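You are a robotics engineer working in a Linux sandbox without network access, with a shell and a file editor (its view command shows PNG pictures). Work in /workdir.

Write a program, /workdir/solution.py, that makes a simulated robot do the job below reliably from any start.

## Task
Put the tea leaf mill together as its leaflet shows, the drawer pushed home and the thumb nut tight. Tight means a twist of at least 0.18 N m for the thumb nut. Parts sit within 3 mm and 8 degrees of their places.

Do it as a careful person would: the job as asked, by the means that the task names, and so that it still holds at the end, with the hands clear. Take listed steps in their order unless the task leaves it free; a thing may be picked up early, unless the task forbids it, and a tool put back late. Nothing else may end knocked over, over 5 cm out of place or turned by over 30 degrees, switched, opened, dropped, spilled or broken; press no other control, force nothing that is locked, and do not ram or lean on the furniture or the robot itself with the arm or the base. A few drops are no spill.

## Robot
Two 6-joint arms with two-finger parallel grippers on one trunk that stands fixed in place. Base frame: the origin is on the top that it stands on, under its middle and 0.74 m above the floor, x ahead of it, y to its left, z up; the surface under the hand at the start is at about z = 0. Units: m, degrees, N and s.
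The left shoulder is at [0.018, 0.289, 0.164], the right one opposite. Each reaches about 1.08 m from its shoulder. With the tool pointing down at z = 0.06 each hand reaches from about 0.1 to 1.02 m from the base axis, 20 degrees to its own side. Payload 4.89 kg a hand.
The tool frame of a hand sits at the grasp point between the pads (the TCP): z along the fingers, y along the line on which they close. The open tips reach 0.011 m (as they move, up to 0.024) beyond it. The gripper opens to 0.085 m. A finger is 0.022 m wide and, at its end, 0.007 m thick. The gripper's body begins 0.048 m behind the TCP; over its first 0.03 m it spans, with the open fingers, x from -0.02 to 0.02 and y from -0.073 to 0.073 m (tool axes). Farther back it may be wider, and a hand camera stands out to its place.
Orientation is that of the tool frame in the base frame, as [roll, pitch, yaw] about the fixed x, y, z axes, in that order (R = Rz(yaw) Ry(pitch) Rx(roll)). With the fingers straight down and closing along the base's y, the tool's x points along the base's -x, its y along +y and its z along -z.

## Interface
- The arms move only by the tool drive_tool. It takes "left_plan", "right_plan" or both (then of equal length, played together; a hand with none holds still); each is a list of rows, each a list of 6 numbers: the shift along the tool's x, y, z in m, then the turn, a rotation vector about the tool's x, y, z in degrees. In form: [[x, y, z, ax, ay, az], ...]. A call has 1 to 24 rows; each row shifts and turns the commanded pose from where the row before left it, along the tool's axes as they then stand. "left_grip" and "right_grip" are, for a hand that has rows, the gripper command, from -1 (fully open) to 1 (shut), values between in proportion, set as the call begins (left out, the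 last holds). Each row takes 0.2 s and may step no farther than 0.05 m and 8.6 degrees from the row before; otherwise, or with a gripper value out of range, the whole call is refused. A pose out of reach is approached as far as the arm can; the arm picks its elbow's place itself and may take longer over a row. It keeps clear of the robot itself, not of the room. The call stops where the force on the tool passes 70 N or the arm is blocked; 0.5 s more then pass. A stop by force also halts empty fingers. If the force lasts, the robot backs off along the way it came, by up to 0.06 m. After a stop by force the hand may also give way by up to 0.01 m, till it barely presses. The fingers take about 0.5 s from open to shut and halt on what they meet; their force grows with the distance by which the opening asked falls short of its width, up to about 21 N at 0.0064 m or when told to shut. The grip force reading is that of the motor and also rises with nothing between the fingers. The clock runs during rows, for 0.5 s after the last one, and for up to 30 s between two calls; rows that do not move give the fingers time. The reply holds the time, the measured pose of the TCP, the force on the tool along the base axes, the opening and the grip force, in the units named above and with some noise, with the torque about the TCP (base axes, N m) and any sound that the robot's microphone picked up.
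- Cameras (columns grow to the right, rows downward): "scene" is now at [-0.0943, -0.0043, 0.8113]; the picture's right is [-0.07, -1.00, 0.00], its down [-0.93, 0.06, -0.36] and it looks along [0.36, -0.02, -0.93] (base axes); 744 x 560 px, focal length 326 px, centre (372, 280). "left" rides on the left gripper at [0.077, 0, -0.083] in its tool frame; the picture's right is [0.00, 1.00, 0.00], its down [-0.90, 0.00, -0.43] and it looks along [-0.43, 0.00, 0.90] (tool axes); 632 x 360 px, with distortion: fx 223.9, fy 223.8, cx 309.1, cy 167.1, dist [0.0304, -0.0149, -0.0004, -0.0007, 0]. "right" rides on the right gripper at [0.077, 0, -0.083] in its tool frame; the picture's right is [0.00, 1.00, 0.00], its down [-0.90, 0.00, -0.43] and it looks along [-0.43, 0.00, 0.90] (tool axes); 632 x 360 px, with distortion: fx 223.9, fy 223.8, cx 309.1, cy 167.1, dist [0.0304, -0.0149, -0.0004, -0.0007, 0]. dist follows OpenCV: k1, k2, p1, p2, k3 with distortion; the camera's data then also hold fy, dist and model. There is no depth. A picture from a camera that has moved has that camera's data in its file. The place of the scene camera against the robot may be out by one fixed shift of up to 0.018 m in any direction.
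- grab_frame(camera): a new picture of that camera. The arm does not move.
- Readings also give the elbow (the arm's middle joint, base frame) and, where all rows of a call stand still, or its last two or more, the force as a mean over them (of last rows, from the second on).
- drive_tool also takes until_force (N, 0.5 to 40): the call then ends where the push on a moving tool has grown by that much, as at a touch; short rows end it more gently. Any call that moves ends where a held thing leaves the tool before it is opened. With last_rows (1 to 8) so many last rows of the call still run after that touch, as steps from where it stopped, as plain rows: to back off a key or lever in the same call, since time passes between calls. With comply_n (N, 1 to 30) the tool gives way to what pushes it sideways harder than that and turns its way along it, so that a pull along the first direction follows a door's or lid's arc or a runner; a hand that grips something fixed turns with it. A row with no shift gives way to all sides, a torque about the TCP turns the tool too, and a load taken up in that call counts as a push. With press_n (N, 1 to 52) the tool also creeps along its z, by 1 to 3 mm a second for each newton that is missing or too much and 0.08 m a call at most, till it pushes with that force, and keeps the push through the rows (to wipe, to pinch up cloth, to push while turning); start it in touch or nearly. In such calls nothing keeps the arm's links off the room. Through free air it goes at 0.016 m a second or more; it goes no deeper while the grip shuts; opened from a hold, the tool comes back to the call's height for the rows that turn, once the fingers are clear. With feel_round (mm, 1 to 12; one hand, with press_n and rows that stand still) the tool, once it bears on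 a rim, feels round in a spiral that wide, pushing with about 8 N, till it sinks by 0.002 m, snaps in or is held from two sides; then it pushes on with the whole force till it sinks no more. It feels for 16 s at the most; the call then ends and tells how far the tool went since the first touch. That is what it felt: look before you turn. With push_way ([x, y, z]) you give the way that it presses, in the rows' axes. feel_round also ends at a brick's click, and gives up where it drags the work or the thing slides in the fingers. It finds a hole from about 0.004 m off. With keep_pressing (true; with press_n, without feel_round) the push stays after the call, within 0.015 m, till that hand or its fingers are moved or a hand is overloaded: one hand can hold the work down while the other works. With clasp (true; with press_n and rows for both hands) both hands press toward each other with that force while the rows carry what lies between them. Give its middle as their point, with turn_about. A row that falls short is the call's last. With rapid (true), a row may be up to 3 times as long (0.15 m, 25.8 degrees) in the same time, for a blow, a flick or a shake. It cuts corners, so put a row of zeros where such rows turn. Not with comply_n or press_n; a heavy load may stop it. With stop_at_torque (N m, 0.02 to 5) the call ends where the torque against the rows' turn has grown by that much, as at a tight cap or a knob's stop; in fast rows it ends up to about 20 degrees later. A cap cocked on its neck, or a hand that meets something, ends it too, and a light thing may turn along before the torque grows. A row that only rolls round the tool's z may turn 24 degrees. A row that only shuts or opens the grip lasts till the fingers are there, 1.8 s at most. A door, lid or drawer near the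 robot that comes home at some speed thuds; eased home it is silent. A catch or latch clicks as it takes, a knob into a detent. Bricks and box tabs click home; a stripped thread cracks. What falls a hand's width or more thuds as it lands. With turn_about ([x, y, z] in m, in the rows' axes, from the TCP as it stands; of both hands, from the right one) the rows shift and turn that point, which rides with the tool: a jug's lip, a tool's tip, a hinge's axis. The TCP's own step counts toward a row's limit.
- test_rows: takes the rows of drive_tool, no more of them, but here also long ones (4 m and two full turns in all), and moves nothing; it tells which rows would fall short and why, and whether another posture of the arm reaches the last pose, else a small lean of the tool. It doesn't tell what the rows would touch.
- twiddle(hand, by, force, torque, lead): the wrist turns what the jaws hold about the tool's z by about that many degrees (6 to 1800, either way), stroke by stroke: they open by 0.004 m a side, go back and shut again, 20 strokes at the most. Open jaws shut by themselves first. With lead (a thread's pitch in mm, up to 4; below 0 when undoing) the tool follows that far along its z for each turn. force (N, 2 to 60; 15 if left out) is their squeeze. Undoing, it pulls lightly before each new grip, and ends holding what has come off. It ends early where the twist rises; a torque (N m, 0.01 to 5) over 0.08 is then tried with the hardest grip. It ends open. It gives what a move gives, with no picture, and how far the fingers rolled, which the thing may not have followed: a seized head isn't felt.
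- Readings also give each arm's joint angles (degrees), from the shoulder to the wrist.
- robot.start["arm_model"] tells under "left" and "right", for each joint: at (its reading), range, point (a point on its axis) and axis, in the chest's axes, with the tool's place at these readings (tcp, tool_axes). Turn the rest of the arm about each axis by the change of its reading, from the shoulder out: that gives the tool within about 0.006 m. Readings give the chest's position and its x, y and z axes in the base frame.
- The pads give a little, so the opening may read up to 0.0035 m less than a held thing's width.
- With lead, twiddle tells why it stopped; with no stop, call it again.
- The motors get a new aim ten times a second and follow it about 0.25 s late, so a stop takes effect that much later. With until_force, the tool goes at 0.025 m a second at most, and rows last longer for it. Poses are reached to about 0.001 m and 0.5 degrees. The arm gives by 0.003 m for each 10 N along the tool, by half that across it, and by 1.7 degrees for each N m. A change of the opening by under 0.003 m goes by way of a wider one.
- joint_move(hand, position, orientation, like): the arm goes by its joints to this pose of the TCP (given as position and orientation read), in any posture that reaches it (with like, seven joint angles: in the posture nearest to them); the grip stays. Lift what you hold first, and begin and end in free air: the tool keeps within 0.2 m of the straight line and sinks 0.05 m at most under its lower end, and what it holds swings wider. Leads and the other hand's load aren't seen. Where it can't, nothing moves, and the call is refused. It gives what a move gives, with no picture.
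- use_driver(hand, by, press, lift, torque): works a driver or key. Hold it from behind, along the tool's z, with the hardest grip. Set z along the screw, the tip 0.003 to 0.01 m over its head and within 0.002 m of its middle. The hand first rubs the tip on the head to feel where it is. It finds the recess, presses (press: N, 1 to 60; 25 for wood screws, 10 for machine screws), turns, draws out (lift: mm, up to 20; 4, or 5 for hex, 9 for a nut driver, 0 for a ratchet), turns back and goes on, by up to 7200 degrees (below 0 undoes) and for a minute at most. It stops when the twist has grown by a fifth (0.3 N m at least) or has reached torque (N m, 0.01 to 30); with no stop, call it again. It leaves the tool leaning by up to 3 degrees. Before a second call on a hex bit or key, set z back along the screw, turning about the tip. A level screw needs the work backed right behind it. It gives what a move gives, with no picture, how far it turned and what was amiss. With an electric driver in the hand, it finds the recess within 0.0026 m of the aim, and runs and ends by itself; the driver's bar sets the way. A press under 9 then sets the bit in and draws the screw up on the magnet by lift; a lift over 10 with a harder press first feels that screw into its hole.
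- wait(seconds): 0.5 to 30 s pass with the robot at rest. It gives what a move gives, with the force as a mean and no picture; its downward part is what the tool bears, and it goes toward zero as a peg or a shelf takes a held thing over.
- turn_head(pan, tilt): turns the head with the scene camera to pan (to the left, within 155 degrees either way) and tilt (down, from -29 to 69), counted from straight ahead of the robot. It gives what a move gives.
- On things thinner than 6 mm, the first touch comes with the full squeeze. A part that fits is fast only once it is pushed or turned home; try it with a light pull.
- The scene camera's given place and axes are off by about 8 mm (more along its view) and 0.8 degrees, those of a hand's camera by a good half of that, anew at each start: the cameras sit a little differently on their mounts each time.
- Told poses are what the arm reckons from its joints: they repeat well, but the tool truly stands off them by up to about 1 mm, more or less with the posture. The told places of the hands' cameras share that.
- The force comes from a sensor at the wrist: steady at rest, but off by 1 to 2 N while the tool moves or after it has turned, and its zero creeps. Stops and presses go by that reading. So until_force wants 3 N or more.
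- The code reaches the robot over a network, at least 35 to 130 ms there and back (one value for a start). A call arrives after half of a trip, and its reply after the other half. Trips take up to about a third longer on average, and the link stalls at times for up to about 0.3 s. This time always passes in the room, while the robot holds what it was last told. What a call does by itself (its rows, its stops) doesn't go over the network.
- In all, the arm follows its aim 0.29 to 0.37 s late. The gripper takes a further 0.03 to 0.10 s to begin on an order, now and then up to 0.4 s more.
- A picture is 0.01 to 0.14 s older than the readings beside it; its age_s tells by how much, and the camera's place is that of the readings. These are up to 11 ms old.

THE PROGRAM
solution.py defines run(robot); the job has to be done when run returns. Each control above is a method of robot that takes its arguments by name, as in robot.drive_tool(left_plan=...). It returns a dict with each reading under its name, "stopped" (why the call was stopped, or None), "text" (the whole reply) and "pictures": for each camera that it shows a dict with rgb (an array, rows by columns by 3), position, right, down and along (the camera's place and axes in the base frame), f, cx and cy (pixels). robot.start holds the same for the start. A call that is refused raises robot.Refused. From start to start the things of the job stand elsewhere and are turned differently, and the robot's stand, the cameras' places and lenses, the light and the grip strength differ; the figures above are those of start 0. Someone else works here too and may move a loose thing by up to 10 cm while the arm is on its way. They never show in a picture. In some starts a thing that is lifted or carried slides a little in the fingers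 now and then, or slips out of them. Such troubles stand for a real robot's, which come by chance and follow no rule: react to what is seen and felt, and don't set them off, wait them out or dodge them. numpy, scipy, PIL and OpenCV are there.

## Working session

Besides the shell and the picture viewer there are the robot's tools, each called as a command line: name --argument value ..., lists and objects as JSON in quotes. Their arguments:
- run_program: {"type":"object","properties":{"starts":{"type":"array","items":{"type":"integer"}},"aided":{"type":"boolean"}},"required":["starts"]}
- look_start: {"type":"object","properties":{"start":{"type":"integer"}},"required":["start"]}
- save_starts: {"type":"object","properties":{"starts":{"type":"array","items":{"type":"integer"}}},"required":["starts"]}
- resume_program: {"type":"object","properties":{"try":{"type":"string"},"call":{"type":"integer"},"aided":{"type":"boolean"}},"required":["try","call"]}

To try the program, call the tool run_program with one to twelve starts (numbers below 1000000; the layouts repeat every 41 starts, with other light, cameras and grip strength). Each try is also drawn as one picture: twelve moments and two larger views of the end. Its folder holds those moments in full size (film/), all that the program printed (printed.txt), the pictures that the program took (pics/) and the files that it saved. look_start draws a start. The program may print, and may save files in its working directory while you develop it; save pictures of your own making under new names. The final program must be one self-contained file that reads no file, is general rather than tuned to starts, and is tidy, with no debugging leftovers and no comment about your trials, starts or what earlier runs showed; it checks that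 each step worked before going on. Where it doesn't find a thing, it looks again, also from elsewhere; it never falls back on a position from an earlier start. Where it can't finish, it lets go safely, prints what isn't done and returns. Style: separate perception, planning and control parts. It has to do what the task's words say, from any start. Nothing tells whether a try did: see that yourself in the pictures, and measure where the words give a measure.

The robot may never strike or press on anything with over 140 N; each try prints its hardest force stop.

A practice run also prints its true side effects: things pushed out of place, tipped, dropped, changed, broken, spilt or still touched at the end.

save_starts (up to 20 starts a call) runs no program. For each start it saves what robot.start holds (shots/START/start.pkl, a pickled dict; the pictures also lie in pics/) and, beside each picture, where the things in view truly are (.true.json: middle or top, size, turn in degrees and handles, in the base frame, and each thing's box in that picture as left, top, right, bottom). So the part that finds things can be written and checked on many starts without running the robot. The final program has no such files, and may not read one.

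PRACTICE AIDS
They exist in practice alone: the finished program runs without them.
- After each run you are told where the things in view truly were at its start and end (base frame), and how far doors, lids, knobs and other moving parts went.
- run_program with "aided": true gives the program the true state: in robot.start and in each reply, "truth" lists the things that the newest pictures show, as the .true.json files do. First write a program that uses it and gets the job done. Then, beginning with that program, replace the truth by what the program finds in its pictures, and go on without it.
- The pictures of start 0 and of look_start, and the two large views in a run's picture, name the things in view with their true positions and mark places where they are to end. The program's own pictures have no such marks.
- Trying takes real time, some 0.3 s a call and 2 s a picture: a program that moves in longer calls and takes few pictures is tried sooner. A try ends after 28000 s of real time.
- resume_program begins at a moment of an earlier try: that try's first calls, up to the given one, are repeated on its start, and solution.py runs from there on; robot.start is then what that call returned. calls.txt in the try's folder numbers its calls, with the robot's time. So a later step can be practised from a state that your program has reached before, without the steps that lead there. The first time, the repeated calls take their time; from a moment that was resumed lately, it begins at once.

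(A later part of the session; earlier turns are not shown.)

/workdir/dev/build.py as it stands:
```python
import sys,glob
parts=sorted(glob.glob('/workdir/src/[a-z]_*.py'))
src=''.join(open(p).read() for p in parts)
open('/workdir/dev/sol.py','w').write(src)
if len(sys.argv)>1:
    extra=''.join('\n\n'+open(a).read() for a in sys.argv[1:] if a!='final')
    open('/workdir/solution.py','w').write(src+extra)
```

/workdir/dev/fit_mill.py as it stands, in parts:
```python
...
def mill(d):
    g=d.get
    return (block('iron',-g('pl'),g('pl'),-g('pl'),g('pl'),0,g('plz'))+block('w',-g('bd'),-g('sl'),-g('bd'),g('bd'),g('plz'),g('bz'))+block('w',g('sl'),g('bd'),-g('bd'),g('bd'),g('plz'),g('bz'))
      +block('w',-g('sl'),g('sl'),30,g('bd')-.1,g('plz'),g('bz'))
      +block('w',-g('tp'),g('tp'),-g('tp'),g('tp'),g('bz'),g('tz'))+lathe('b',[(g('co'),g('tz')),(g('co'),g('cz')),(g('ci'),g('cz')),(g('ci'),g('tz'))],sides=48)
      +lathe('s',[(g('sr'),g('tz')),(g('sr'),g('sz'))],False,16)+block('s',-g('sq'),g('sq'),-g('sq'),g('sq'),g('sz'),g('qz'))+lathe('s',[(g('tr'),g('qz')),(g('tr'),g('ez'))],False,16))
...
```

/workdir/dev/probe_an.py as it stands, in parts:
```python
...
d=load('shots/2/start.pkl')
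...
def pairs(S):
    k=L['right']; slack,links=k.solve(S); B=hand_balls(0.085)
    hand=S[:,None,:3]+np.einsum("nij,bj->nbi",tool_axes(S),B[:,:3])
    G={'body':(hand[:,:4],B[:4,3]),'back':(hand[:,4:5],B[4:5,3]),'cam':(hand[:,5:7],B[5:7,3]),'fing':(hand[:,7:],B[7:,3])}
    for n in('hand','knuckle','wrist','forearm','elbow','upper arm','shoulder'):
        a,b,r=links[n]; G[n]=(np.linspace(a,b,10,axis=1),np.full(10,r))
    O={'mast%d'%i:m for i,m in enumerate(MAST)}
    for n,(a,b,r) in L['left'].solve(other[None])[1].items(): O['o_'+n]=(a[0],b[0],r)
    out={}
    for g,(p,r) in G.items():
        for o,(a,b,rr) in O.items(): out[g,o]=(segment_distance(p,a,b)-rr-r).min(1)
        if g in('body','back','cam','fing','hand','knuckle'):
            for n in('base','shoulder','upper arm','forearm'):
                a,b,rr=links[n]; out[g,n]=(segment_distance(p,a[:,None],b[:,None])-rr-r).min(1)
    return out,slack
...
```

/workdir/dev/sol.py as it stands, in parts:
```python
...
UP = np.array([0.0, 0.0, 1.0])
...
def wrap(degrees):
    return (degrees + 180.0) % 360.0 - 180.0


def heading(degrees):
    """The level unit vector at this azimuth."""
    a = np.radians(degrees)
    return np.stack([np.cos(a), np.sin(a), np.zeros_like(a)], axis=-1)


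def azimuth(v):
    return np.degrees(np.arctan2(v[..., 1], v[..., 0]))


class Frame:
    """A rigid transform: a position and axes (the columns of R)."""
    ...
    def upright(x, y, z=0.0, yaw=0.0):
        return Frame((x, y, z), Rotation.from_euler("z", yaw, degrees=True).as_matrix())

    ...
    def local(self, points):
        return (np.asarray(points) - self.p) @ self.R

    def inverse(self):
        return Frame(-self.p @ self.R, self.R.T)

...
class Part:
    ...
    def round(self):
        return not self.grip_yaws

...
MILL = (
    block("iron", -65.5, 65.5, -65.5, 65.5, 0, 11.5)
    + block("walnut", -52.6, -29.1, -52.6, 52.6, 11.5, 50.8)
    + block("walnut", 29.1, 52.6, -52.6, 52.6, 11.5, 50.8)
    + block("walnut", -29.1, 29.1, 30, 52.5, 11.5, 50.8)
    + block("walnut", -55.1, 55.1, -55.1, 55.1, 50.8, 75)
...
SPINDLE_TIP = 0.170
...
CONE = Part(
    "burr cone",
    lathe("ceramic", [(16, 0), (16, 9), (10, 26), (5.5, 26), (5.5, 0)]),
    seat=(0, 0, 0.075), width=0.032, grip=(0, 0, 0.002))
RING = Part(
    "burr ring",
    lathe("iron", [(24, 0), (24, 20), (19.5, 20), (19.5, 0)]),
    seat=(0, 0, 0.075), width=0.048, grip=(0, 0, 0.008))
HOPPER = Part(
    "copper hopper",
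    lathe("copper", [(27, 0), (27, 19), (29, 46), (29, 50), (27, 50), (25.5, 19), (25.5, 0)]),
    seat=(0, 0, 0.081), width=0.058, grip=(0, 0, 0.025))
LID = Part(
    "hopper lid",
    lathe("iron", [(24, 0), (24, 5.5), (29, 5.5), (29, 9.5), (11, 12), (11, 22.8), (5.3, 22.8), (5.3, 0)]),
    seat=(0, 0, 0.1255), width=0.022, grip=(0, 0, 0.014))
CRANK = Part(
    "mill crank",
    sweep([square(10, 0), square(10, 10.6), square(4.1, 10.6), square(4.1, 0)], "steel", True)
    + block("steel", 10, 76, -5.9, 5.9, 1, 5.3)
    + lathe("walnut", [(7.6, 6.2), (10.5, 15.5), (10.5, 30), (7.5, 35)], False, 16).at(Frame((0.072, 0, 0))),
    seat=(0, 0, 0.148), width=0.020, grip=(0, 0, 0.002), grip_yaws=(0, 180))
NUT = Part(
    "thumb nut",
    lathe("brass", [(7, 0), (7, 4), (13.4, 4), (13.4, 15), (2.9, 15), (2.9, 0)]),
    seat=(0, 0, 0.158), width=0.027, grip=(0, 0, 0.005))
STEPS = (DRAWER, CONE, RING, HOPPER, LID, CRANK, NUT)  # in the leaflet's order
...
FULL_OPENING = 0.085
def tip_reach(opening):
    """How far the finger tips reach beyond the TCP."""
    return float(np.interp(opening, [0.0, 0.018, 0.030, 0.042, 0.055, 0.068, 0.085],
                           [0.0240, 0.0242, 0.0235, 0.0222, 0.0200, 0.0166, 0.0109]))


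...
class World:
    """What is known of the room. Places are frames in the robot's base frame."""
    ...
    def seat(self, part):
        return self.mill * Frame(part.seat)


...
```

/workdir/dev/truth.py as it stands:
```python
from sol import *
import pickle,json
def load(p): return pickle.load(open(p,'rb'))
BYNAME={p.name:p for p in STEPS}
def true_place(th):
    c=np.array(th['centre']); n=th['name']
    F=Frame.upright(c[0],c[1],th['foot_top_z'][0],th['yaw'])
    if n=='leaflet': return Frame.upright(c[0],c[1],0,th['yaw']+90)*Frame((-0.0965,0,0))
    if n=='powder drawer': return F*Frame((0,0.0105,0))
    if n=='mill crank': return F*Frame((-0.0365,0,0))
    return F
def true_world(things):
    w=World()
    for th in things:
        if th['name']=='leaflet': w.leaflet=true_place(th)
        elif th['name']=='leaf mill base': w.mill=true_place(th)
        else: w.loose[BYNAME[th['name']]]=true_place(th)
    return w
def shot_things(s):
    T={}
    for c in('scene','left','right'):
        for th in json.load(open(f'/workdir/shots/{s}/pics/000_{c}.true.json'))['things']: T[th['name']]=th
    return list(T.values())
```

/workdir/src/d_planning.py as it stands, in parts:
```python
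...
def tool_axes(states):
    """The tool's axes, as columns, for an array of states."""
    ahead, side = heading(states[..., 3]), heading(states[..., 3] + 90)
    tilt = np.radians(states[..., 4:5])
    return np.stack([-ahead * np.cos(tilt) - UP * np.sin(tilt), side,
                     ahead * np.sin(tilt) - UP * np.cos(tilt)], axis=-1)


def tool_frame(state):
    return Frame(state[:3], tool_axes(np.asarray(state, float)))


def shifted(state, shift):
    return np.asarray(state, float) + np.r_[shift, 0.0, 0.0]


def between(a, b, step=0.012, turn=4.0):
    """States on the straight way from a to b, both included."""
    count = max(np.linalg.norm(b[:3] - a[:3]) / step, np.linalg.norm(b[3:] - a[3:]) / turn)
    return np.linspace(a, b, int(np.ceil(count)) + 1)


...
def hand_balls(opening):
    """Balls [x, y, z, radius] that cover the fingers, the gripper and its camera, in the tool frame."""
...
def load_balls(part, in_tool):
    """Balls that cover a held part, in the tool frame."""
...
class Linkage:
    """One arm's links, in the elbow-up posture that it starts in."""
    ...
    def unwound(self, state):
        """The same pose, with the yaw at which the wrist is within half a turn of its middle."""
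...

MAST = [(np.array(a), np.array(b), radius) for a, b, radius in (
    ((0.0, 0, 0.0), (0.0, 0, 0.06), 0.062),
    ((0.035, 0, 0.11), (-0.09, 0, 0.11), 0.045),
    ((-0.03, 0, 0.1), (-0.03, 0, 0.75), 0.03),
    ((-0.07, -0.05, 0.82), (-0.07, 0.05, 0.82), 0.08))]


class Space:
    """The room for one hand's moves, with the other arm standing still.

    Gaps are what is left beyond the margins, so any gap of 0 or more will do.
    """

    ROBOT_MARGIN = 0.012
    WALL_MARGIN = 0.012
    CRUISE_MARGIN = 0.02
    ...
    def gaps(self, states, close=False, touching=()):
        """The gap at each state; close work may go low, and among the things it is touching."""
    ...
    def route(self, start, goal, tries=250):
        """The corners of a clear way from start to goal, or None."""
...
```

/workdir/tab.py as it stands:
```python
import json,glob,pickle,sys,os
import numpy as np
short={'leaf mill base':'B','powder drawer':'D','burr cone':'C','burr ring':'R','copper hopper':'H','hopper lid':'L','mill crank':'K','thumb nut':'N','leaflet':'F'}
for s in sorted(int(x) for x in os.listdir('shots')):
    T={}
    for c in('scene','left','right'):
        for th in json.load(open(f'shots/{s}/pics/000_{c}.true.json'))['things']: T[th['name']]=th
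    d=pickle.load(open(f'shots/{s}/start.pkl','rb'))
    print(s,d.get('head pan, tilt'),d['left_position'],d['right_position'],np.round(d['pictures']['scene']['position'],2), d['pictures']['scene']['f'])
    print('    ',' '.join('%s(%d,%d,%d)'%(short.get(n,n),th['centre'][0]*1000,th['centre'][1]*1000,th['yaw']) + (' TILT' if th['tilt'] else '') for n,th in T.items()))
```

View /workdir/m.png

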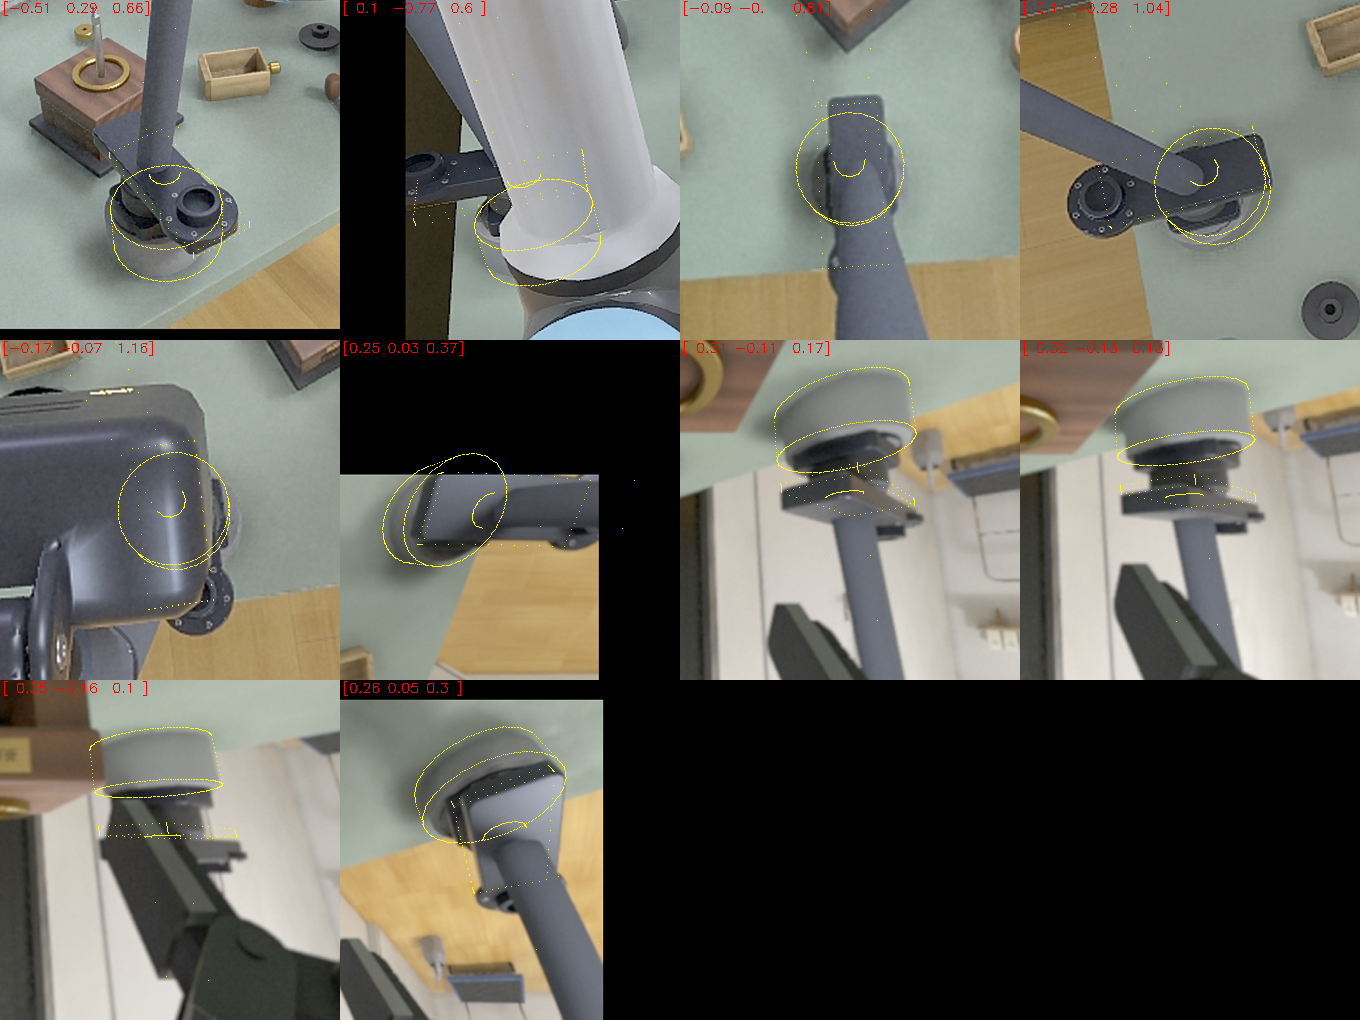

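```bash
cd /workdir && sed -i "s/O={'mast%d'%i:m for i,m in enumerate(MAST)}/O={}/" dev/probe_an.py && python3 dev/probe_an.py | cut -c1-200 | grep -v "^('fing', 'mast\|^('body', 'mast\|^('cam', 'mast"; python3 - <<'E'
import pickle,re,collections
P=pickle.load(open('/workdir/runs/008_start2/probe.pkl','rb'))
c=collections.Counter(re.sub(r'[\d.]+','#',t)[:230] for _,_,_,t in P)
for k,v in c.most_common(12): print(v,k)
E
```

```text
('knuckle', 'forearm') 59 at stop: pct [46. 46. 46. 46. 46.] worst [ 8.0000e-02 -7.0000e-02  3.0000e-02 -1.0291e+02  0.0000e+00] passed min 46
('fing', 'shoulder') 43 at stop: pct [11. 19. 25. 30. 33.] worst [  0.31  -0.37   0.12 -87.77 -35.  ] passed min 11
('knuckle', 'upper arm') 41 at stop: pct [33. 39. 40. 41. 44.] worst [ 1.10e-01 -9.00e-02  2.00e-01 -9.94e+01 -4.50e+01] passed min 32
('cam', 'o_shoulder') 34 at stop: pct [-12.   4.   9.  12.  38.] worst [ 1.80e-01  3.50e-01  3.00e-02 -7.73e+01 -4.50e+01] passed min -12
('fing', 'o_shoulder') 30 at stop: pct [ 1. 15. 22. 25. 44.] worst [ 0.04  0.11  0.03 -9.1   0.  ] passed min 1
('cam', 'shoulder') 23 at stop: pct [-3.  8. 10. 19. 38.] worst [ 2.800e-01 -3.500e-01  5.000e-02 -5.991e+01  0.000e+00] passed min -3
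('knuckle', 'o_upper arm') 23 at stop: pct [-7. -1.  7. 17. 37.] worst [ 0.25  0.35  0.3  79.55 15.  ] passed min -6
('cam', 'o_upper arm') 15 at stop: pct [-18.   8.  15.  23.  37.] worst [  0.25   0.14   0.3  -42.88  15.  ] passed min -18
('fing', 'o_upper arm') 13 at stop: pct [-1.  8. 24. 30. 34.] worst [   0.24    0.27    0.3  -101.45    0.  ] passed min -1
('cam', 'forearm') 13 at stop: pct [20. 37. 39. 45. 46.] worst [ 1.5000e-01 -0.0000e+00  8.0000e-02  1.5876e+02 -3.5000e+01] passed min 19
('back', 'o_shoulder') 11 at stop: pct [ 6. 17. 20. 25. 44.] worst [1.00e-02 1.20e-01 1.20e-01 7.65e+01 0.00e+00] passed min 5
('hand', 'o_upper arm') 6 at stop: pct [ 3.  3.  5. 10. 40.] worst [ 2.100e-01  1.000e-02  3.000e-01  9.603e+01 -4.500e+01] passed min 2
('knuckle', 'o_elbow') 6 at stop: pct [33. 34. 38. 40. 41.] worst [  0.17   0.15   0.3  143.5    0.  ] passed min 33
('fing', 'base') 4 at stop: pct [17. 19. 26. 33. 36.] worst [ 1.800e-01 -3.500e-01  8.000e-02  8.767e+01 -3.500e+01] passed min 17
('hand', 'o_elbow') 4 at stop: pct [33. 33. 33. 33. 35.] worst [  0.21   0.2    0.3  120.63   0.  ] passed min 32
('back', 'shoulder') 4 at stop: pct [26. 27. 28. 30. 31.] worst [ 2.6000e-01 -3.9000e-01  8.0000e-02  1.0824e+02  1.5000e+01] passed min 25
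('knuckle', 'o_shoulder') 3 at stop: pct [ 4. 11. 18. 22. 27.] worst [ 1.1000e-01  1.0000e-02  3.0000e-02  1.0241e+02 -3.5000e+01] passed min 4
('fing', 'upper arm') 3 at stop: pct [-4.  9. 22. 26. 30.] worst [  0.16  -0.3    0.3  -65.99 -35.  ] passed min -3
('wrist', 'o_upper arm') 3 at stop: pct [ 8.  8.  8. 15. 23.] worst [ 2.100e-01  2.600e-01  5.000e-02 -9.658e+01  1.500e+01] passed min 7
('knuckle', 'shoulder') 2 at stop: pct [39. 39. 39. 40. 40.] worst [ 4.0000e-01 -3.7000e-01  5.0000e-02  1.3946e+02 -4.5000e+01] passed min 38
('hand', 'o_shoulder') 1 at stop: pct [29. 29. 29. 29. 29.] worst [ 2.1000e-01  1.6000e-01  1.2000e-01  1.8137e+02 -4.5000e+01] passed min 28
('hand', 'o_hand') 1 at stop: pct [16. 16. 16. 16. 16.] worst [  0.44   0.29   0.3  138.27  15.  ] passed min 15
('body', 'o_shoulder') 1 at stop: pct [22. 22. 22. 22. 22.] worst [ 0.18  0.19  0.05 14.81 15.  ] passed min 21
('back', 'o_upper arm') 1 at stop: pct [7. 7. 7. 7. 7.] worst [  0.19   0.27   0.2  188.38   0.  ] passed min 6
121 right hand would fall short: row # (row #: the arm would meet the other arm; short by # m and # degrees; no clear posture reaches the last pose from here)
110 right hand would fall short: row # (row #: the arm would meet the robot's body; short by # m and # degrees; no clear posture reaches the last pose from here)
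61 every row is in reach
20 right hand would fall short: row # (row #: the arm would meet the robot's body; short by # m and # degrees; no clear posture reaches the last pose from here; it does with the tool turned by [-#, -#, #] degrees about the base axes)
18 right hand would fall short: row # (row #: the arm would meet the robot's body; short by # m and # degrees; no clear posture reaches the last pose from here; it does with the tool turned by [-#, #, #] degrees about the base axes)
13 right hand would fall short: row # (row #: the arm would meet the robot's body; short by # m and # degrees; another posture of the arm reaches the last pose)
12 right hand would fall short: row # (row #: the arm would meet the robot's body; short by # m and # degrees; no clear posture reaches the last pose from here; it does with the tool turned by [-#, -#, -#] degrees about the base axes
11 right hand would fall short: row # (row #: the arm would meet the other arm; short by # m and # degrees; no clear posture reaches the last pose from here; it does with the tool turned by [#, #, #] degrees about the base axes)
10 right hand would fall short: row # (row #: the arm would meet the robot's body; short by # m and # degrees; no clear posture reaches the last pose from here; it does with the tool turned by [#, -#, #] degrees about the base axes)
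7 right hand would fall short: row # (row #: the arm would meet the robot's body; short by # m and # degrees; no clear posture reaches the last pose from here; it does with the tool turned by [#, #, #] degrees about the base axes)
6 right hand would fall short: row # (row #: the arm would meet the other arm; short by # m and # degrees; no clear posture reaches the last pose from here; it does with the tool turned by [#, -#, #] degrees about the base axes)
4 right hand would fall short: row #, # (row #: joint # at its end (# is at the shoulder); short by # m and # degrees; no clear posture reaches the last pose from here)
```

```bash
cd /workdir && cat runs/006_start0/printed.txt | tail -30 | cut -c1-300; python3 - <<'E'
import pickle
d=pickle.load(open('/workdir/shots/0/start.pkl','rb'))
print(d['arm_model']['right']['range']); print(d.keys())
E
```

```text
go right [ 0.235 -0.007  0.205] -> [0.2358, -0.0072, 0.2056] [180.0, 0.0, -141.8] [-0.7, -0.5, 0.2] 70.6 []
  t 71.8 [0.2359, -0.0071, 0.2059] [179.9, 0.0, -141.9] [-1.4, -0.5, 0.7] 0.0 16.1 None
tip
  t 74.1 [0.2362, -0.0072, 0.1942] [179.9, 0.0, -141.9] [0.0, 0.0, 0.4] 0.0 16.3 stopped in row 9 (right hand): the force on the tool changed by as much as was asked; the commanded pose now lies on the row's line, as far along as the tool got
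  t 75.5 [0.2362, -0.0072, 0.1942] [179.9, 0.0, -141.9] [0.2, 0.0, 0.1] 0.0 16.6 None
go right [ 0.235 -0.007  0.25 ] -> [0.2349, -0.0072, 0.2496] [179.9, 0.0, -141.9] [0.3, 0.2, -0.4] 76.7 []
go right [ 0.2646 -0.0448  0.25  ] -> [0.2644, -0.0447, 0.2503] [179.8, 0.0, -141.9] [0.2, -0.2, -0.4] 77.9 []
STOP stopped in row 4 (right hand): the force on the tool passed its limit at 70 N (the readings are from after the stop); the commanded pose is now the measured one
go right [ 0.2646 -0.0448  0.115 ] -> [0.2657, -0.0457, 0.1256] [-179.7, -0.1, -142.3] [0.2, -0.3, -0.5] 79.6 []
  t 80.8 [0.266, -0.0457, 0.1258] [-179.6, -0.2, -142.3] [0.2, -0.2, -0.4] 0.0 16.1 None
top
  t 82.2 [0.2663, -0.0462, 0.1248] [-179.8, -0.2, -142.3] [0.4, -0.9, 0.2] 0.0 16.2 stopped in row 3 (right hand): the force on the tool changed by as much as was asked; the commanded pose now lies on the row's line, as far along as the tool got
  t 83.6 [0.2656, -0.046, 0.125] [-179.9, -0.2, -142.4] [1.9, -0.6, 0.9] 0.0 16.4 None
go right [ 0.2646 -0.0448  0.25  ] -> [0.2638, -0.0439, 0.25] [-179.8, 0.1, -141.8] [0.0, 0.0, -0.1] 85.0 []
go right [ 0.2572 -0.0354  0.25  ] -> [0.2569, -0.0358, 0.2498] [-179.8, 0.1, -142.1] [-0.1, 0.2, 0.0] 86.0 []
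STOP stopped in row 3 (right hand): the force on the tool passed its limit at 70 N (the readings are from after the stop); the commanded pose is now the measured one
go right [ 0.2572 -0.0354  0.115 ] -> [0.2561, -0.0334, 0.1308] [179.6, -0.7, -142.1] [-0.5, -0.2, 0.2] 87.5 []
  t 88.7 [0.2566, -0.0337, 0.131] [179.7, -0.5, -142.1] [-0.5, -0.2, 0.3] 0.0 15.7 None
collar
  t 89.9 [0.2564, -0.0336, 0.1304] [179.6, -0.4, -142.1] [0.2, -0.1, 0.3] 0.0 16.2 stopped in row 3 (right hand): the force on the tool changed by as much as was asked; the commanded pose now lies on the row's line, as far along as the tool got
  t 91.4 [0.2564, -0.0336, 0.1304] [179.6, -0.5, -142.1] [0.3, -0.3, 0.1] 0.0 15.9 None
go right [ 0.2572 -0.0354  0.25  ] -> [0.2566, -0.0353, 0.2497] [179.8, 0.3, -142.1] [0.5, 0.0, -0.6] 92.8 []
go right [ 0.2787 -0.0629  0.25  ] -> [0.2788, -0.0629, 0.25] [-179.9, -0.1, -142.1] [0.4, 0.0, -0.3] 93.8 []
STOP stopped in row 5 (right hand): the force on the tool passed its limit at 70 N (the readings are from after the stop); the commanded pose is now the measured one
go right [ 0.2787 -0.0629  0.045 ] -> [0.2802, -0.063, 0.0596] [-179.9, -0.7, -141.9] [0.1, -1.0, 1.5] 95.7 []
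  t 97.0 [0.2803, -0.0629, 0.0596] [-179.8, -0.8, -141.9] [0.0, -0.6, 0.2] 0.0 16.3 None
plinth
  t 98.1 [0.2803, -0.0629, 0.0596] [-179.9, -0.8, -141.9] [-0.1, -0.2, 0.4] 0.0 16.3 stopped in row 3 (right hand): the force on the tool changed by as much as was asked; the commanded pose now lies on the row's line, as far along as the tool got
  t 99.5 [0.2803, -0.0629, 0.0596] [-179.8, -0.8, -141.9] [-0.1, 0.0, -0.1] 0.0 16.4 None
go right [ 0.2787 -0.0629  0.25  ] -> [0.2774, -0.063, 0.2496] [-179.7, 0.1, -141.9] [0.1, 0.2, -0.1] 101.3 []
[[-170.0, 170.0], [-95.0, 112.0], [0.0, 0.0], [2.0, 164.0], [-66.0, 273.0], [-170.0, 170.0], [-175.0, 175.0]]
dict_keys(['stopped', 'text', 't', 'left_position', 'left_orientation', 'left_force', 'left_moment', 'left_opening', 'left_gripper_force', 'left_joint angles', 'left_elbow', 'right_position', 'right_orientation', 'right_force', 'right_moment', 'right_opening', 'right_gripper_force', 'right_joint angles', 'right_elbow', 'chest position', 'chest axes', 'head pan, tilt', 'pictures', 'arm_model'])
```

```bash
cd /workdir && python3 - <<'E'
import re
p='src/d_planning.py'; s=open(p).read()
a=s.index('MAST = ['); b=s.index('class Space')
s=s[:a]+'''MAST = [(np.array(a), np.array(b), radius) for a, b, radius in (
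    ((0.0, 0, 0.0), (0.0, 0, 0.035), 0.056),
    ((0.035, 0, 0.08), (-0.1, 0, 0.085), 0.037),
    ((-0.01, 0, 0.1), (-0.13, 0, 0.8), 0.018),
    ((-0.11, -0.05, 0.84), (-0.11, 0.05, 0.84), 0.08))]


'''+s[b:]
open(p,'w').write(s)
E
cat > src/e_control.py <<'E'


# =============================================================================
# Control
# =============================================================================


class Stopped(Exception):
    """A move through free air did not get to its end."""


class Link:
    """Calls the robot and keeps its newest readings."""

    def __init__(self, robot):
        self.robot, self.readings = robot, robot.start

    def call(self, control, **arguments):
        self.readings = getattr(self.robot, control)(**arguments)
        return self.readings


class Arm:
    """Moves one hand along straight ways, by touch where asked."""

    MAX_ROWS = 24
    LAST_STEP = 0.002  # a short last row ends a move calmly and exactly
    STILL = [0.0] * 6

    def __init__(self, link, side, linkage):
        self.link, self.side, self.linkage = link, side, linkage

    def reading(self, name):
        return self.link.readings[f"{self.side}_{name}"]

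    @property
    def opening(self):
        return self.reading("opening")

    @property
    def frame(self):
        return Frame(self.reading("position"),
                     Rotation.from_euler("xyz", self.reading("orientation"), degrees=True).as_matrix())

    @property
    def state(self):
        frame = self.frame
        yaw = azimuth(frame.R[:, 1]) - 90
        tilt = np.degrees(np.arctan2(frame.R[:, 2] @ heading(yaw), -frame.R[2, 2]))
        return self.linkage.unwound([*frame.p, yaw, tilt])

    def drive(self, rows, **options):
        if "grip" in options:
            options[f"{self.side}_grip"] = options.pop("grip")
        return self.link.call("drive_tool", **{f"{self.side}_plan": rows}, **options)

    def rows_to(self, goal, step=0.04):
        states = between(self.state, np.asarray(goal, float), step, turn=8.0)
        before = states[max(len(states) - 2, 0)]
        left = max(np.linalg.norm((goal - before)[:3]), np.linalg.norm((goal - before)[3:]) / 400)
        if left > 1.5 * self.LAST_STEP:
            states = np.insert(states, -1, goal + (before - goal) * self.LAST_STEP / left, axis=0)
        frames = [self.frame] + [tool_frame(state) for state in states[1:]]
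        steps = [a.inverse() * b for a, b in zip(frames, frames[1:])]
        return [[*map(float, s.p), *map(float, Rotation.from_matrix(s.R).as_rotvec(degrees=True))]
                for s in steps] or [self.STILL]

    def move(self, goal, step=0.04):
        """Goes straight to the state through free air."""
        for _ in range(4):
            rows = self.rows_to(goal, step)
            stopped = self.drive(rows[:self.MAX_ROWS])["stopped"]
            if stopped:
                raise Stopped(stopped)
            if len(rows) <= self.MAX_ROWS:
                break
        miss = self.state - goal
        if np.linalg.norm(miss[:3]) > 0.004 or np.abs(miss[3:]).max() > 2:
            raise Stopped("the arm fell short")

    def feel(self, shift, force=4.0):
        """Goes slowly by this shift; tells whether it met something on the way."""
        rows = self.rows_to(shifted(self.state, shift), step=0.005)
        return bool(self.drive(rows[:self.MAX_ROWS], until_force=force)["stopped"])

    def open(self, opening=FULL_OPENING):
        command = float(np.interp(opening, [0.0, 0.0177, 0.0297, 0.0423, 0.0552, 0.0683, 0.085],
                                  [1.0, 0.6, 0.3, 0.0, -0.3, -0.6, -1.0]))
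        self.drive([self.STILL] * 2, grip=command)

    def shut(self):
        self.drive([self.STILL] * 3, grip=1.0)
E
cat > dev/x_aid.py <<'E'
import pickle,time
BYNAME={p.name:p for p in STEPS}
def true_place(th):
    c=np.array(th['centre']); n=th['name']
    F=Frame.upright(c[0],c[1],th['foot_top_z'][0],th['yaw'])
    if n=='leaflet': return Frame.upright(c[0],c[1],0,th['yaw']+90)*Frame((-0.0965,0,0))
    if n=='powder drawer': return F*Frame((0,0.0105,0))
    if n=='mill crank': return F*Frame((-0.0365,0,0))
    return F
class Lab:
    def __init__(s,robot):
        s.robot=robot; s.link=Link(robot); st=robot.start
        model=st.get('arm_model') or pickle.load(open('/workdir/shots/0/start.pkl','rb'))['arm_model']
        s.arms={h:Arm(s.link,h,Linkage(model[h],np.array(st['chest position']))) for h in('left','right')}
        s.world=World(); s.T={}; s.note(st)
    def note(s,r):
        for th in r.get('truth',[]):
            s.T[th['name']]=th
            if th['name']=='leaflet': s.world.leaflet=true_place(th)
            elif th['name']=='leaf mill base': s.world.mill=true_place(th)
            elif BYNAME[th['name']] not in s.world.fitted: s.world.loose[BYNAME[th['name']]]=true_place(th)
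    def shot(s,cam,name=None):
        r=s.robot.grab_frame(camera=cam); s.note(r)
        if name: pickle.dump(dict(pic=dict(r['pictures'][cam]),last={k:v for k,v in s.link.readings.items() if k!='pictures'},truth=r.get('truth')),open(name+'.pkl','wb'))
    def tell(s,*names):
        for n in names:
            th=s.T[n]; F=true_place(th)
            print('   TRUE',n,np.round(F.p*1000,1),th['yaw'],th['tilt'],'in mill',np.round(s.world.mill.local(F.p)*1000,1),round(wrap(th['yaw']-s.world.mill.yaw)))
    def brief(s,a,tag=''):
        r=s.link.readings; h=a.side
        print('  ',tag,'t',r['t'],np.round(a.state*[1e3,1e3,1e3,1,1],1),'F',r[h+'_force'],'M',r[h+'_moment'],r[h+'_opening'],r[h+'_gripper_force'],(r['stopped'] or '')[:260],{k:v for k,v in r.items() if not k.startswith(('left_','right_','chest','head')) and k not in('t','text','stopped','truth','pictures')} or '')
    def space(s,a,opening=None,load=None):
        o=s.arms['left' if a.side=='right' else 'right']; B=hand_balls(a.opening if opening is None else opening)
        if load: B=np.vstack([B,load_balls(*load)])
        return Space(s.world,a.linkage,B,o.linkage,o.state)
    def go(s,a,goal,load=None):
        goal=a.linkage.unwound(goal); way=s.space(a,load=load).route(a.state,goal)
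        for c in way: a.move(c)
def grip_state(part,place,yaw,tilt):
    R=tool_axes(np.array([0,0,0,yaw,tilt],float)); x,z=R[:,0],R[:,2]
    e=0.0066*np.clip(tilt/30,-1,1)
    tip=place(part.grip)-e*x*(1,1,0)+UP*0.011*abs(x[2])
    return np.r_[tip-tip_reach(part.width)*z,yaw,tilt]
E
cat > dev/x_e1.py <<'E'
def run(robot):
    L=Lab(robot); W=L.world; W.wall=0.52; a=L.arms['right']; l=L.arms['left']
    L.go(l,[0.5,0.32,0.45,0,0])
    def best(states,opening,touch):
        S=[a.linkage.unwound(x) for x in states]; sp=L.space(a,opening)
        g=[min(sp.gaps([x,shifted(x,UP*0.04),shifted(x,UP*0.09)],True,touch).min(),0.03)-abs(x[3]-a.state[3])*1e-5 for x in S]
        i=int(np.argmax(g)); print('   best gap',round(g[i],3),np.round(S[i],3)); return S[i]
    def pick(part,tilt):
        print('PICK',part.name); op=min(part.width+0.026,0.085)
        for k in range(2):
            P=W.loose[part]
            yaws=np.arange(0,360,15) if part.round else [P.yaw+y for y in part.grip_yaws]
            g=best([grip_state(part,P,y,tilt) for y in yaws],op,(part,))
            L.go(a,shifted(g,UP*0.09)); L.shot('right','%s_hover%d'%(part.name[-4:],k))
            if np.linalg.norm(W.loose[part].p-P.p)<0.002: break
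        a.open(op); a.move(shifted(g,UP*0.035)); print(a.feel(g[:3]-a.state[:3])); L.brief(a,'down'); L.shot('right',part.name[-4:]+'_down')
        a.shut(); L.brief(a,'shut'); held=a.frame.inverse()*W.loose[part]
        a.move(shifted(g,UP*0.09)); L.brief(a,'lift'); L.shot('right',part.name[-4:]+'_held'); L.tell(part.name); del W.loose[part]
        return held
    def put(part,tilt,held,above=0.0):
        S=W.seat(part); yaws=np.arange(0,360,15) if part.round else [S.yaw+y for y in part.grip_yaws]
        g=best([shifted(grip_state(part,S,y,tilt),UP*above) for y in yaws],part.width+0.01,(part,MILL))
        up=SPINDLE_TIP+0.012-part.seat[2]-above
        L.go(a,shifted(g,UP*(up+0.02)),(part,held)); a.move(shifted(g,UP*up)); L.shot('right',part.name[-4:]+'_over'); L.tell(part.name,'leaf mill base')
        print(a.feel(-UP*(up+(0.003 if not above else 0)))); L.brief(a,'lowered'); print('   short by',np.round((a.state-g)[:3]*1000,1))
        if a.state[2]-g[2]>0.003 and part is not NUT:
            a.drive([a.STILL]*2,press_n=6,feel_round=3,push_way=[float(v) for v in -a.frame.R[2]]); L.brief(a,'feel'); print(L.link.readings['text'][-400:]); print('   short by',np.round((a.state-g)[:3]*1000,1))
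        L.shot('right',part.name[-4:]+'_in'); L.tell(part.name,'leaf mill base')
        if part is NUT:
            for k in range(3):
                L.link.call('twiddle',hand='right',by=1800,force=15,torque=0.25,lead=1.0); L.brief(a,'twiddle'); print(L.link.readings['text'][:700]); L.shot('right'); L.tell(part.name,'leaf mill base')
                if L.link.readings['stopped']: break
        a.open(part.width+0.012); L.brief(a,'open'); W.fitted.append(part)
        a.move(shifted(g,UP*(up+0.01))); L.shot('right',part.name[-4:]+'_done'); L.tell(part.name,'leaf mill base')
    for part,tilt,above in((CONE,-32,0.006),(RING,-32,0),(HOPPER,0,0),(LID,0,0),(CRANK,0,0),(NUT,0,0)):
        held=pick(part,tilt); put(part,tilt,held,above)
E
python3 dev/build.py dev/x_aid.py dev/x_e1.py && python3 -c "import solution"; python3 tab.py | sed -n '51,82p' | grep B
```

```text
     B(279,-124,3) D(115,198,-40) C(465,269,-141) R(316,11,-112) H(406,-57,154) L(86,-255,152) K(357,146,114) N(241,-240,-84) F(566,-96,-92)
     B(215,74,105) D(71,152,-169) C(477,434,-147) R(302,280,-6) H(359,-180,119) L(321,-82,89) K(173,-118,-129) N(390,30,14) F(580,29,-97)
     B(207,-44,98) D(359,-63,-143) C(288,289,127) R(344,152,-51) H(260,-216,-22) L(266,-392,-178) K(131,-191,-96) N(237,-304,-122) F(595,-134,-85)
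     B(194,-153,-153) D(276,70,-89) C(39,155,76) R(271,298,-112) H(388,-25,127) L(400,-283,108) K(148,-1,114) N(275,-328,160) F(598,82,-98)
     B(172,167,-24) D(355,91,-167) C(361,272,-79) R(371,367,171) H(207,6,168) K(326,-217,-130) N(288,-114,-3) F(579,-18,-79)
     B(293,-111,-90) D(265,31,114) C(430,14,161) R(413,173,-160) H(363,-284,-152) L(418,-132,4) K(160,-216,-14) N(268,-254,-163) F(618,-157,-91)
     B(416,-124,86) D(238,278,81) C(242,106,42) R(145,560,-170) H(240,-94,151) L(238,-206,-41) K(143,-10,71) N(99,-211,-152) F(618,109,-91)
     B(199,-42,-25) D(371,127,-53) C(59,182,72) R(292,245,62) H(403,-127,2) L(215,-284,166) K(295,-485,140) N(354,-263,-35) F(570,-107,-96)
     B(317,-148,72) D(280,11,-117) C(139,-105,-147) R(347,131,79) H(261,-287,-131) L(377,-437,69) K(410,-315,167) N(245,-453,-62) F(599,-141,-97)
     B(239,-69,-148) D(441,150,149) C(272,288,-137) R(246,95,-167) H(426,-388,-149) L(422,8,-57) K(319,-310,-3) N(227,-386,53) F(604,-174,-87)
     B(231,48,82) D(295,-114,53) C(413,244,114) R(395,26,72) H(423,-72,173) L(231,-259,-136) K(109,-201,155) N(319,-362,122) F(600,41,-89)
     B(158,6,37) D(340,264,48) C(145,278,95) R(396,63,95) H(376,-141,142) L(442,-369,59) K(259,-289,76) N(179,-352,176) F(586,-65,-95)
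     B(230,79,-144) D(78,117,172) C(414,427,-104) R(167,495,6) H(266,-343,-117) L(326,-208,70) K(392,51,-45) N(459,-119,80) F(602,157,-83)
     B(388,-63,88) D(257,101,100) C(310,182,-158) R(131,-45,-59) H(137,-209,170) L(208,-311,-101) K(250,-179,-179) N(245,-246,-175) F(610,-47,-87)
     B(281,-59,-88) D(271,126,-38) C(142,-39,-123) R(290,302,-120) H(90,-174,17) L(411,-176,-177) K(445,11,137) N(229,-385,-147) F(609,-82,-93)
```

run_program --starts '[17]' --aided true

```text
start 17: the program crashed; ended at 39 s after 28 calls; force stops 0; side effects: none; picture: runs/009_start17/film.png
truly, at the start (base frame, m): leaf mill base middle [0.203, -0.055, 0.085], turned 56.0 degrees; powder drawer middle [0.253, 0.126, 0.017], turned 37.0 degrees; burr cone middle [0.398, 0.169, 0.013], turned 59.0 degrees; burr ring middle [0.271, 0.275, 0.01], turned 56.0 degrees; copper hopper middle [0.392, 0.01, 0.025], turned -179.0 degrees; hopper lid middle [0.403, -0.369, 0.011], turned -26.0 degrees; mill crank middle [0.338, -0.204, 0.018], turned 31.0 degrees; thumb nut middle [0.316, -0.355, 0.008], turned 52.0 degrees; leaflet middle [0.55, -0.075, 0.133], turned -92.0 degrees
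truly, at the end (base frame, m): leaf mill base middle [0.203, -0.055, 0.085], turned 56.0 degrees; powder drawer middle [0.248, 0.096, 0.017], turned 30.0 degrees; burr cone middle [0.203, -0.055, 0.088], turned 60.0 degrees; burr ring middle [0.263, 0.346, 0.01], turned 72.0 degrees; copper hopper middle [0.392, 0.01, 0.025], turned -179.0 degrees; hopper lid middle [0.403, -0.369, 0.011], turned -26.0 degrees; mill crank middle [0.338, -0.204, 0.018], turned 31.0 degrees; thumb nut middle [0.316, -0.355, 0.008], turned 52.0 degrees; leaflet middle [0.55, -0.075, 0.133], turned -92.0 degrees
.03 [ 2.01e-01 -4.80e-02  1.09e-01  1.05e+02 -3.20e+01]
   TRUE burr cone [203. -54. 182.] 60.0 0 in mill [  0.8   0.6 182. ] 4
   TRUE leaf mill base [203. -55.   0.] 56.0 0 in mill [0. 0. 0.] 0
False
   lowered t 22.8 [201.8 -48.9 108.6 105.4 -31.9] F [0.1, -0.1, -0.8] M [0.02, 0.02, -0.03] 0.0308 25.7  {"right joints allow a turn about the tool's z of": [210.0, -130.0]}
   short by [ 0.5 -0.4  0. ]
   TRUE burr cone [203. -55.  81.] 59.0 0 in mill [ 0.  0. 81.] 3
   TRUE leaf mill base [203. -55.   0.] 56.0 0 in mill [0. 0. 0.] 0
   open t 24.1 [201.8 -48.9 108.6 105.4 -31.9] F [0.1, 0.0, -0.1] M [-0.04, 0.0, -0.04] 0.0444 0.0  {"right joints allow a turn about the tool's z of": [210.0, -130.0]}
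   TRUE burr cone [203. -55.  75.] 60.0 0 in mill [ 0.  0. 75.] 4
   TRUE leaf mill base [203. -55.   0.] 56.0 0 in mill [0. 0. 0.] 0
PICK burr ring
   best gap 0.03 [ 2.71e-01  2.81e-01  3.20e-02  9.00e+01 -3.20e+01]
False
   down t 33.4 [271.  280.8  32.6  89.7 -31.8] F [0.4, 0.0, 0.1] M [0.0, 0.08, -0.03] 0.0744 0.0  {"right joints allow a turn about the tool's z of": [190.0, -150.0]}
   shut t 35.0 [270.9 281.   32.8  89.7 -31.8] F [0.0, -0.4, 0.2] M [0.07, 0.04, -0.02] 0.0472 25.1  {"right joints allow a turn about the tool's z of": [190.0, -150.0]}
   lift t 36.5 [270.3 280.4 121.1  90.3 -32. ] F [0.4, -0.2, -1.3] M [-0.02, 0.08, -0.03] 0.0472 25.3  {"right joints allow a turn about the tool's z of": [190.0, -150.0]}
   TRUE burr ring [270. 274.  88.] 56.0 0 in mill [310.2 128.4  88. ] 0
   best gap 0.006 [ 2.03e-01 -4.90e-02  1.07e-01  9.00e+01 -3.20e+01]
Traceback (most recent call last):
  File "solution.py", line 683, in run
    held=pick(part,tilt); put(part,tilt,held,above)
                          ~~~^^^^^^^^^^^^^^^^^^^^^^
  File "solution.py", line 671, in put
    L.go(a,shifted(g,UP*(up+0.02)),(part,held)); a.move(shifted(g,UP*up)); L.shot('right',part.name[-4:]+'_over'); L.tell(part.name,'leaf mill base')
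    ~~~~^^^^^^^^^^^^^^^^^^^^^^^^^^^^^^^^^^^^^^^
  File "solution.py", line 640, in go
    for c in way: a.move(c)
                  ~~~~~~^^^
  File "solution.py", line 582, in move
    raise Stopped(stopped)
<run_path>.Stopped: stopped in row 8 (right hand): the held thing left the tool; the commanded pose is now the measured one
```

View /workdir/runs/009_start17/film.png

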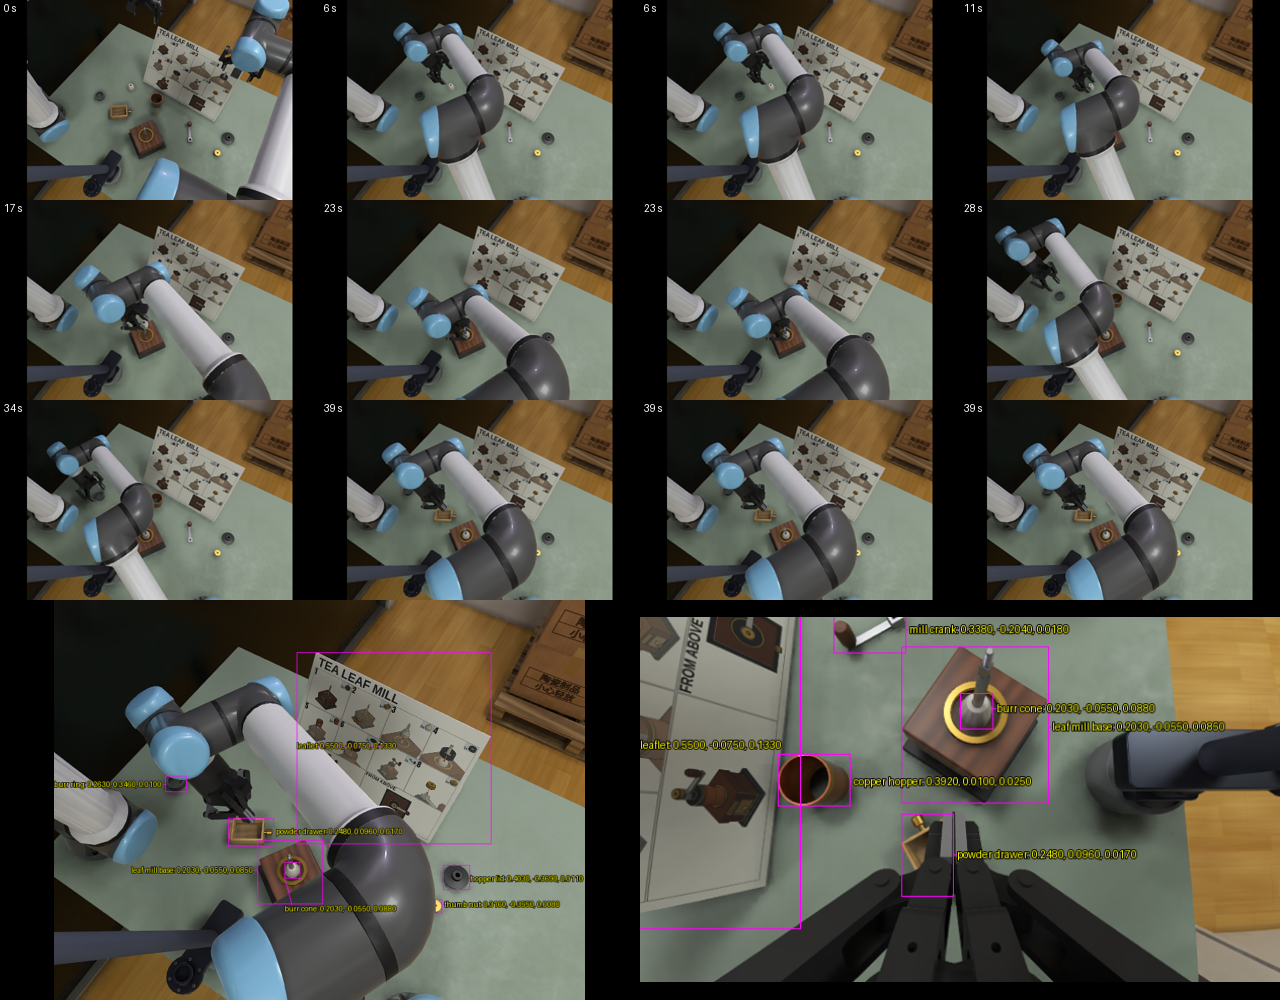

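```bash
cd /workdir && cat runs/009_start17/calls.txt | cut -c1-200 | tail -32; head -12 runs/009_start17/printed.txt | cut -c1-220; ls runs/009_start17/film
```

```text
1 1.9 s drive_tool
2 5.7 s drive_tool
3 5.7 s grab_frame
4 7.0 s drive_tool
5 8.3 s drive_tool
6 10.8 s drive_tool
7 10.9 s grab_frame
8 12.4 s drive_tool
9 13.9 s drive_tool
10 13.9 s grab_frame
11 16.5 s drive_tool
12 17.6 s drive_tool
13 17.7 s grab_frame
14 22.8 s drive_tool
15 22.9 s grab_frame
16 24.1 s drive_tool
17 25.6 s drive_tool
18 25.7 s grab_frame
19 28.5 s drive_tool
20 28.6 s grab_frame
21 29.9 s drive_tool
22 31.1 s drive_tool
23 33.4 s drive_tool
24 33.5 s grab_frame
25 35.0 s drive_tool
26 36.5 s drive_tool
27 36.6 s grab_frame
28 38.7 s drive_tool
PICK burr cone
   best gap 0.029 [ 3.96e-01  1.76e-01  2.80e-02  1.05e+02 -3.20e+01]
False
   down t 10.8 [396.  175.2  28.  105.3 -32.1] F [-0.1, -0.2, 0.5] M [0.04, 0.0, 0.0] 0.058 0.1  {"right joints allow a turn about the tool's z of": [210.0, -130.0]}
   shut t 12.4 [395.9 175.3  28.  105.3 -32.1] F [-0.1, 0.0, 0.4] M [0.03, 0.01, 0.0] 0.0308 25.8  {"right joints allow a turn about the tool's z of": [210.0, -130.0]}
   lift t 13.9 [396.3 174.7 117.2 104.9 -31.9] F [0.0, 0.0, -0.9] M [-0.02, 0.0, -0.03] 0.0308 25.7  {"right joints allow a turn about the tool's z of": [210.0, -130.0]}
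   TRUE burr cone [398. 169.  89.] 59.0 0 in mill [294.7 -36.4  89. ] 3
   best gap 0.03 [ 2.01e-01 -4.80e-02  1.09e-01  1.05e+02 -3.20e+01]
   TRUE burr cone [203. -54. 182.] 60.0 0 in mill [  0.8   0.6 182. ] 4
   TRUE leaf mill base [203. -55.   0.] 56.0 0 in mill [0. 0. 0.] 0
False
   lowered t 22.8 [201.8 -48.9 108.6 105.4 -31.9] F [0.1, -0.1, -0.8] M [0.02, 0.02, -0.03] 0.0308 25.7  {"right joints allow a turn about the tool's z of": [210.0, -130.0]}
00_0s.png
01_6s.png
02_6s.png
03_11s.png
04_17s.png
05_23s.png
06_23s.png
07_28s.png
08_34s.png
09_39s.png
10_39s.png
11_39s.png
```

```bash
cd /workdir && python3 - <<'E'
s=open('dev/x_e1.py').read()
s=s.replace("""        held=pick(part,tilt); put(part,tilt,held,above)
""","""        for k in range(3):
            try:
                held=pick(part,tilt); put(part,tilt,held,above); break
            except Stopped as e:
                print('STOPPED',e); L.brief(a); a.open(); a.move(np.r_[a.state[:2],0.3,a.state[3],-25]); L.shot('scene'); L.shot('right'); L.tell(part.name)
                if L.T[part.name]['tilt']>5: return
""").replace("def run(robot):\n","def run(robot):\n    np.set_printoptions(suppress=True)\n")
open('dev/x_e1.py','w').write(s)
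s=open('dev/x_aid.py').read()
s=s.replace("('left_','right_','chest','head')","('left','right','chest','head')")
open('dev/x_aid.py','w').write(s)
E
python3 dev/build.py dev/x_aid.py dev/x_e1.py
```

```text
(no output)
```

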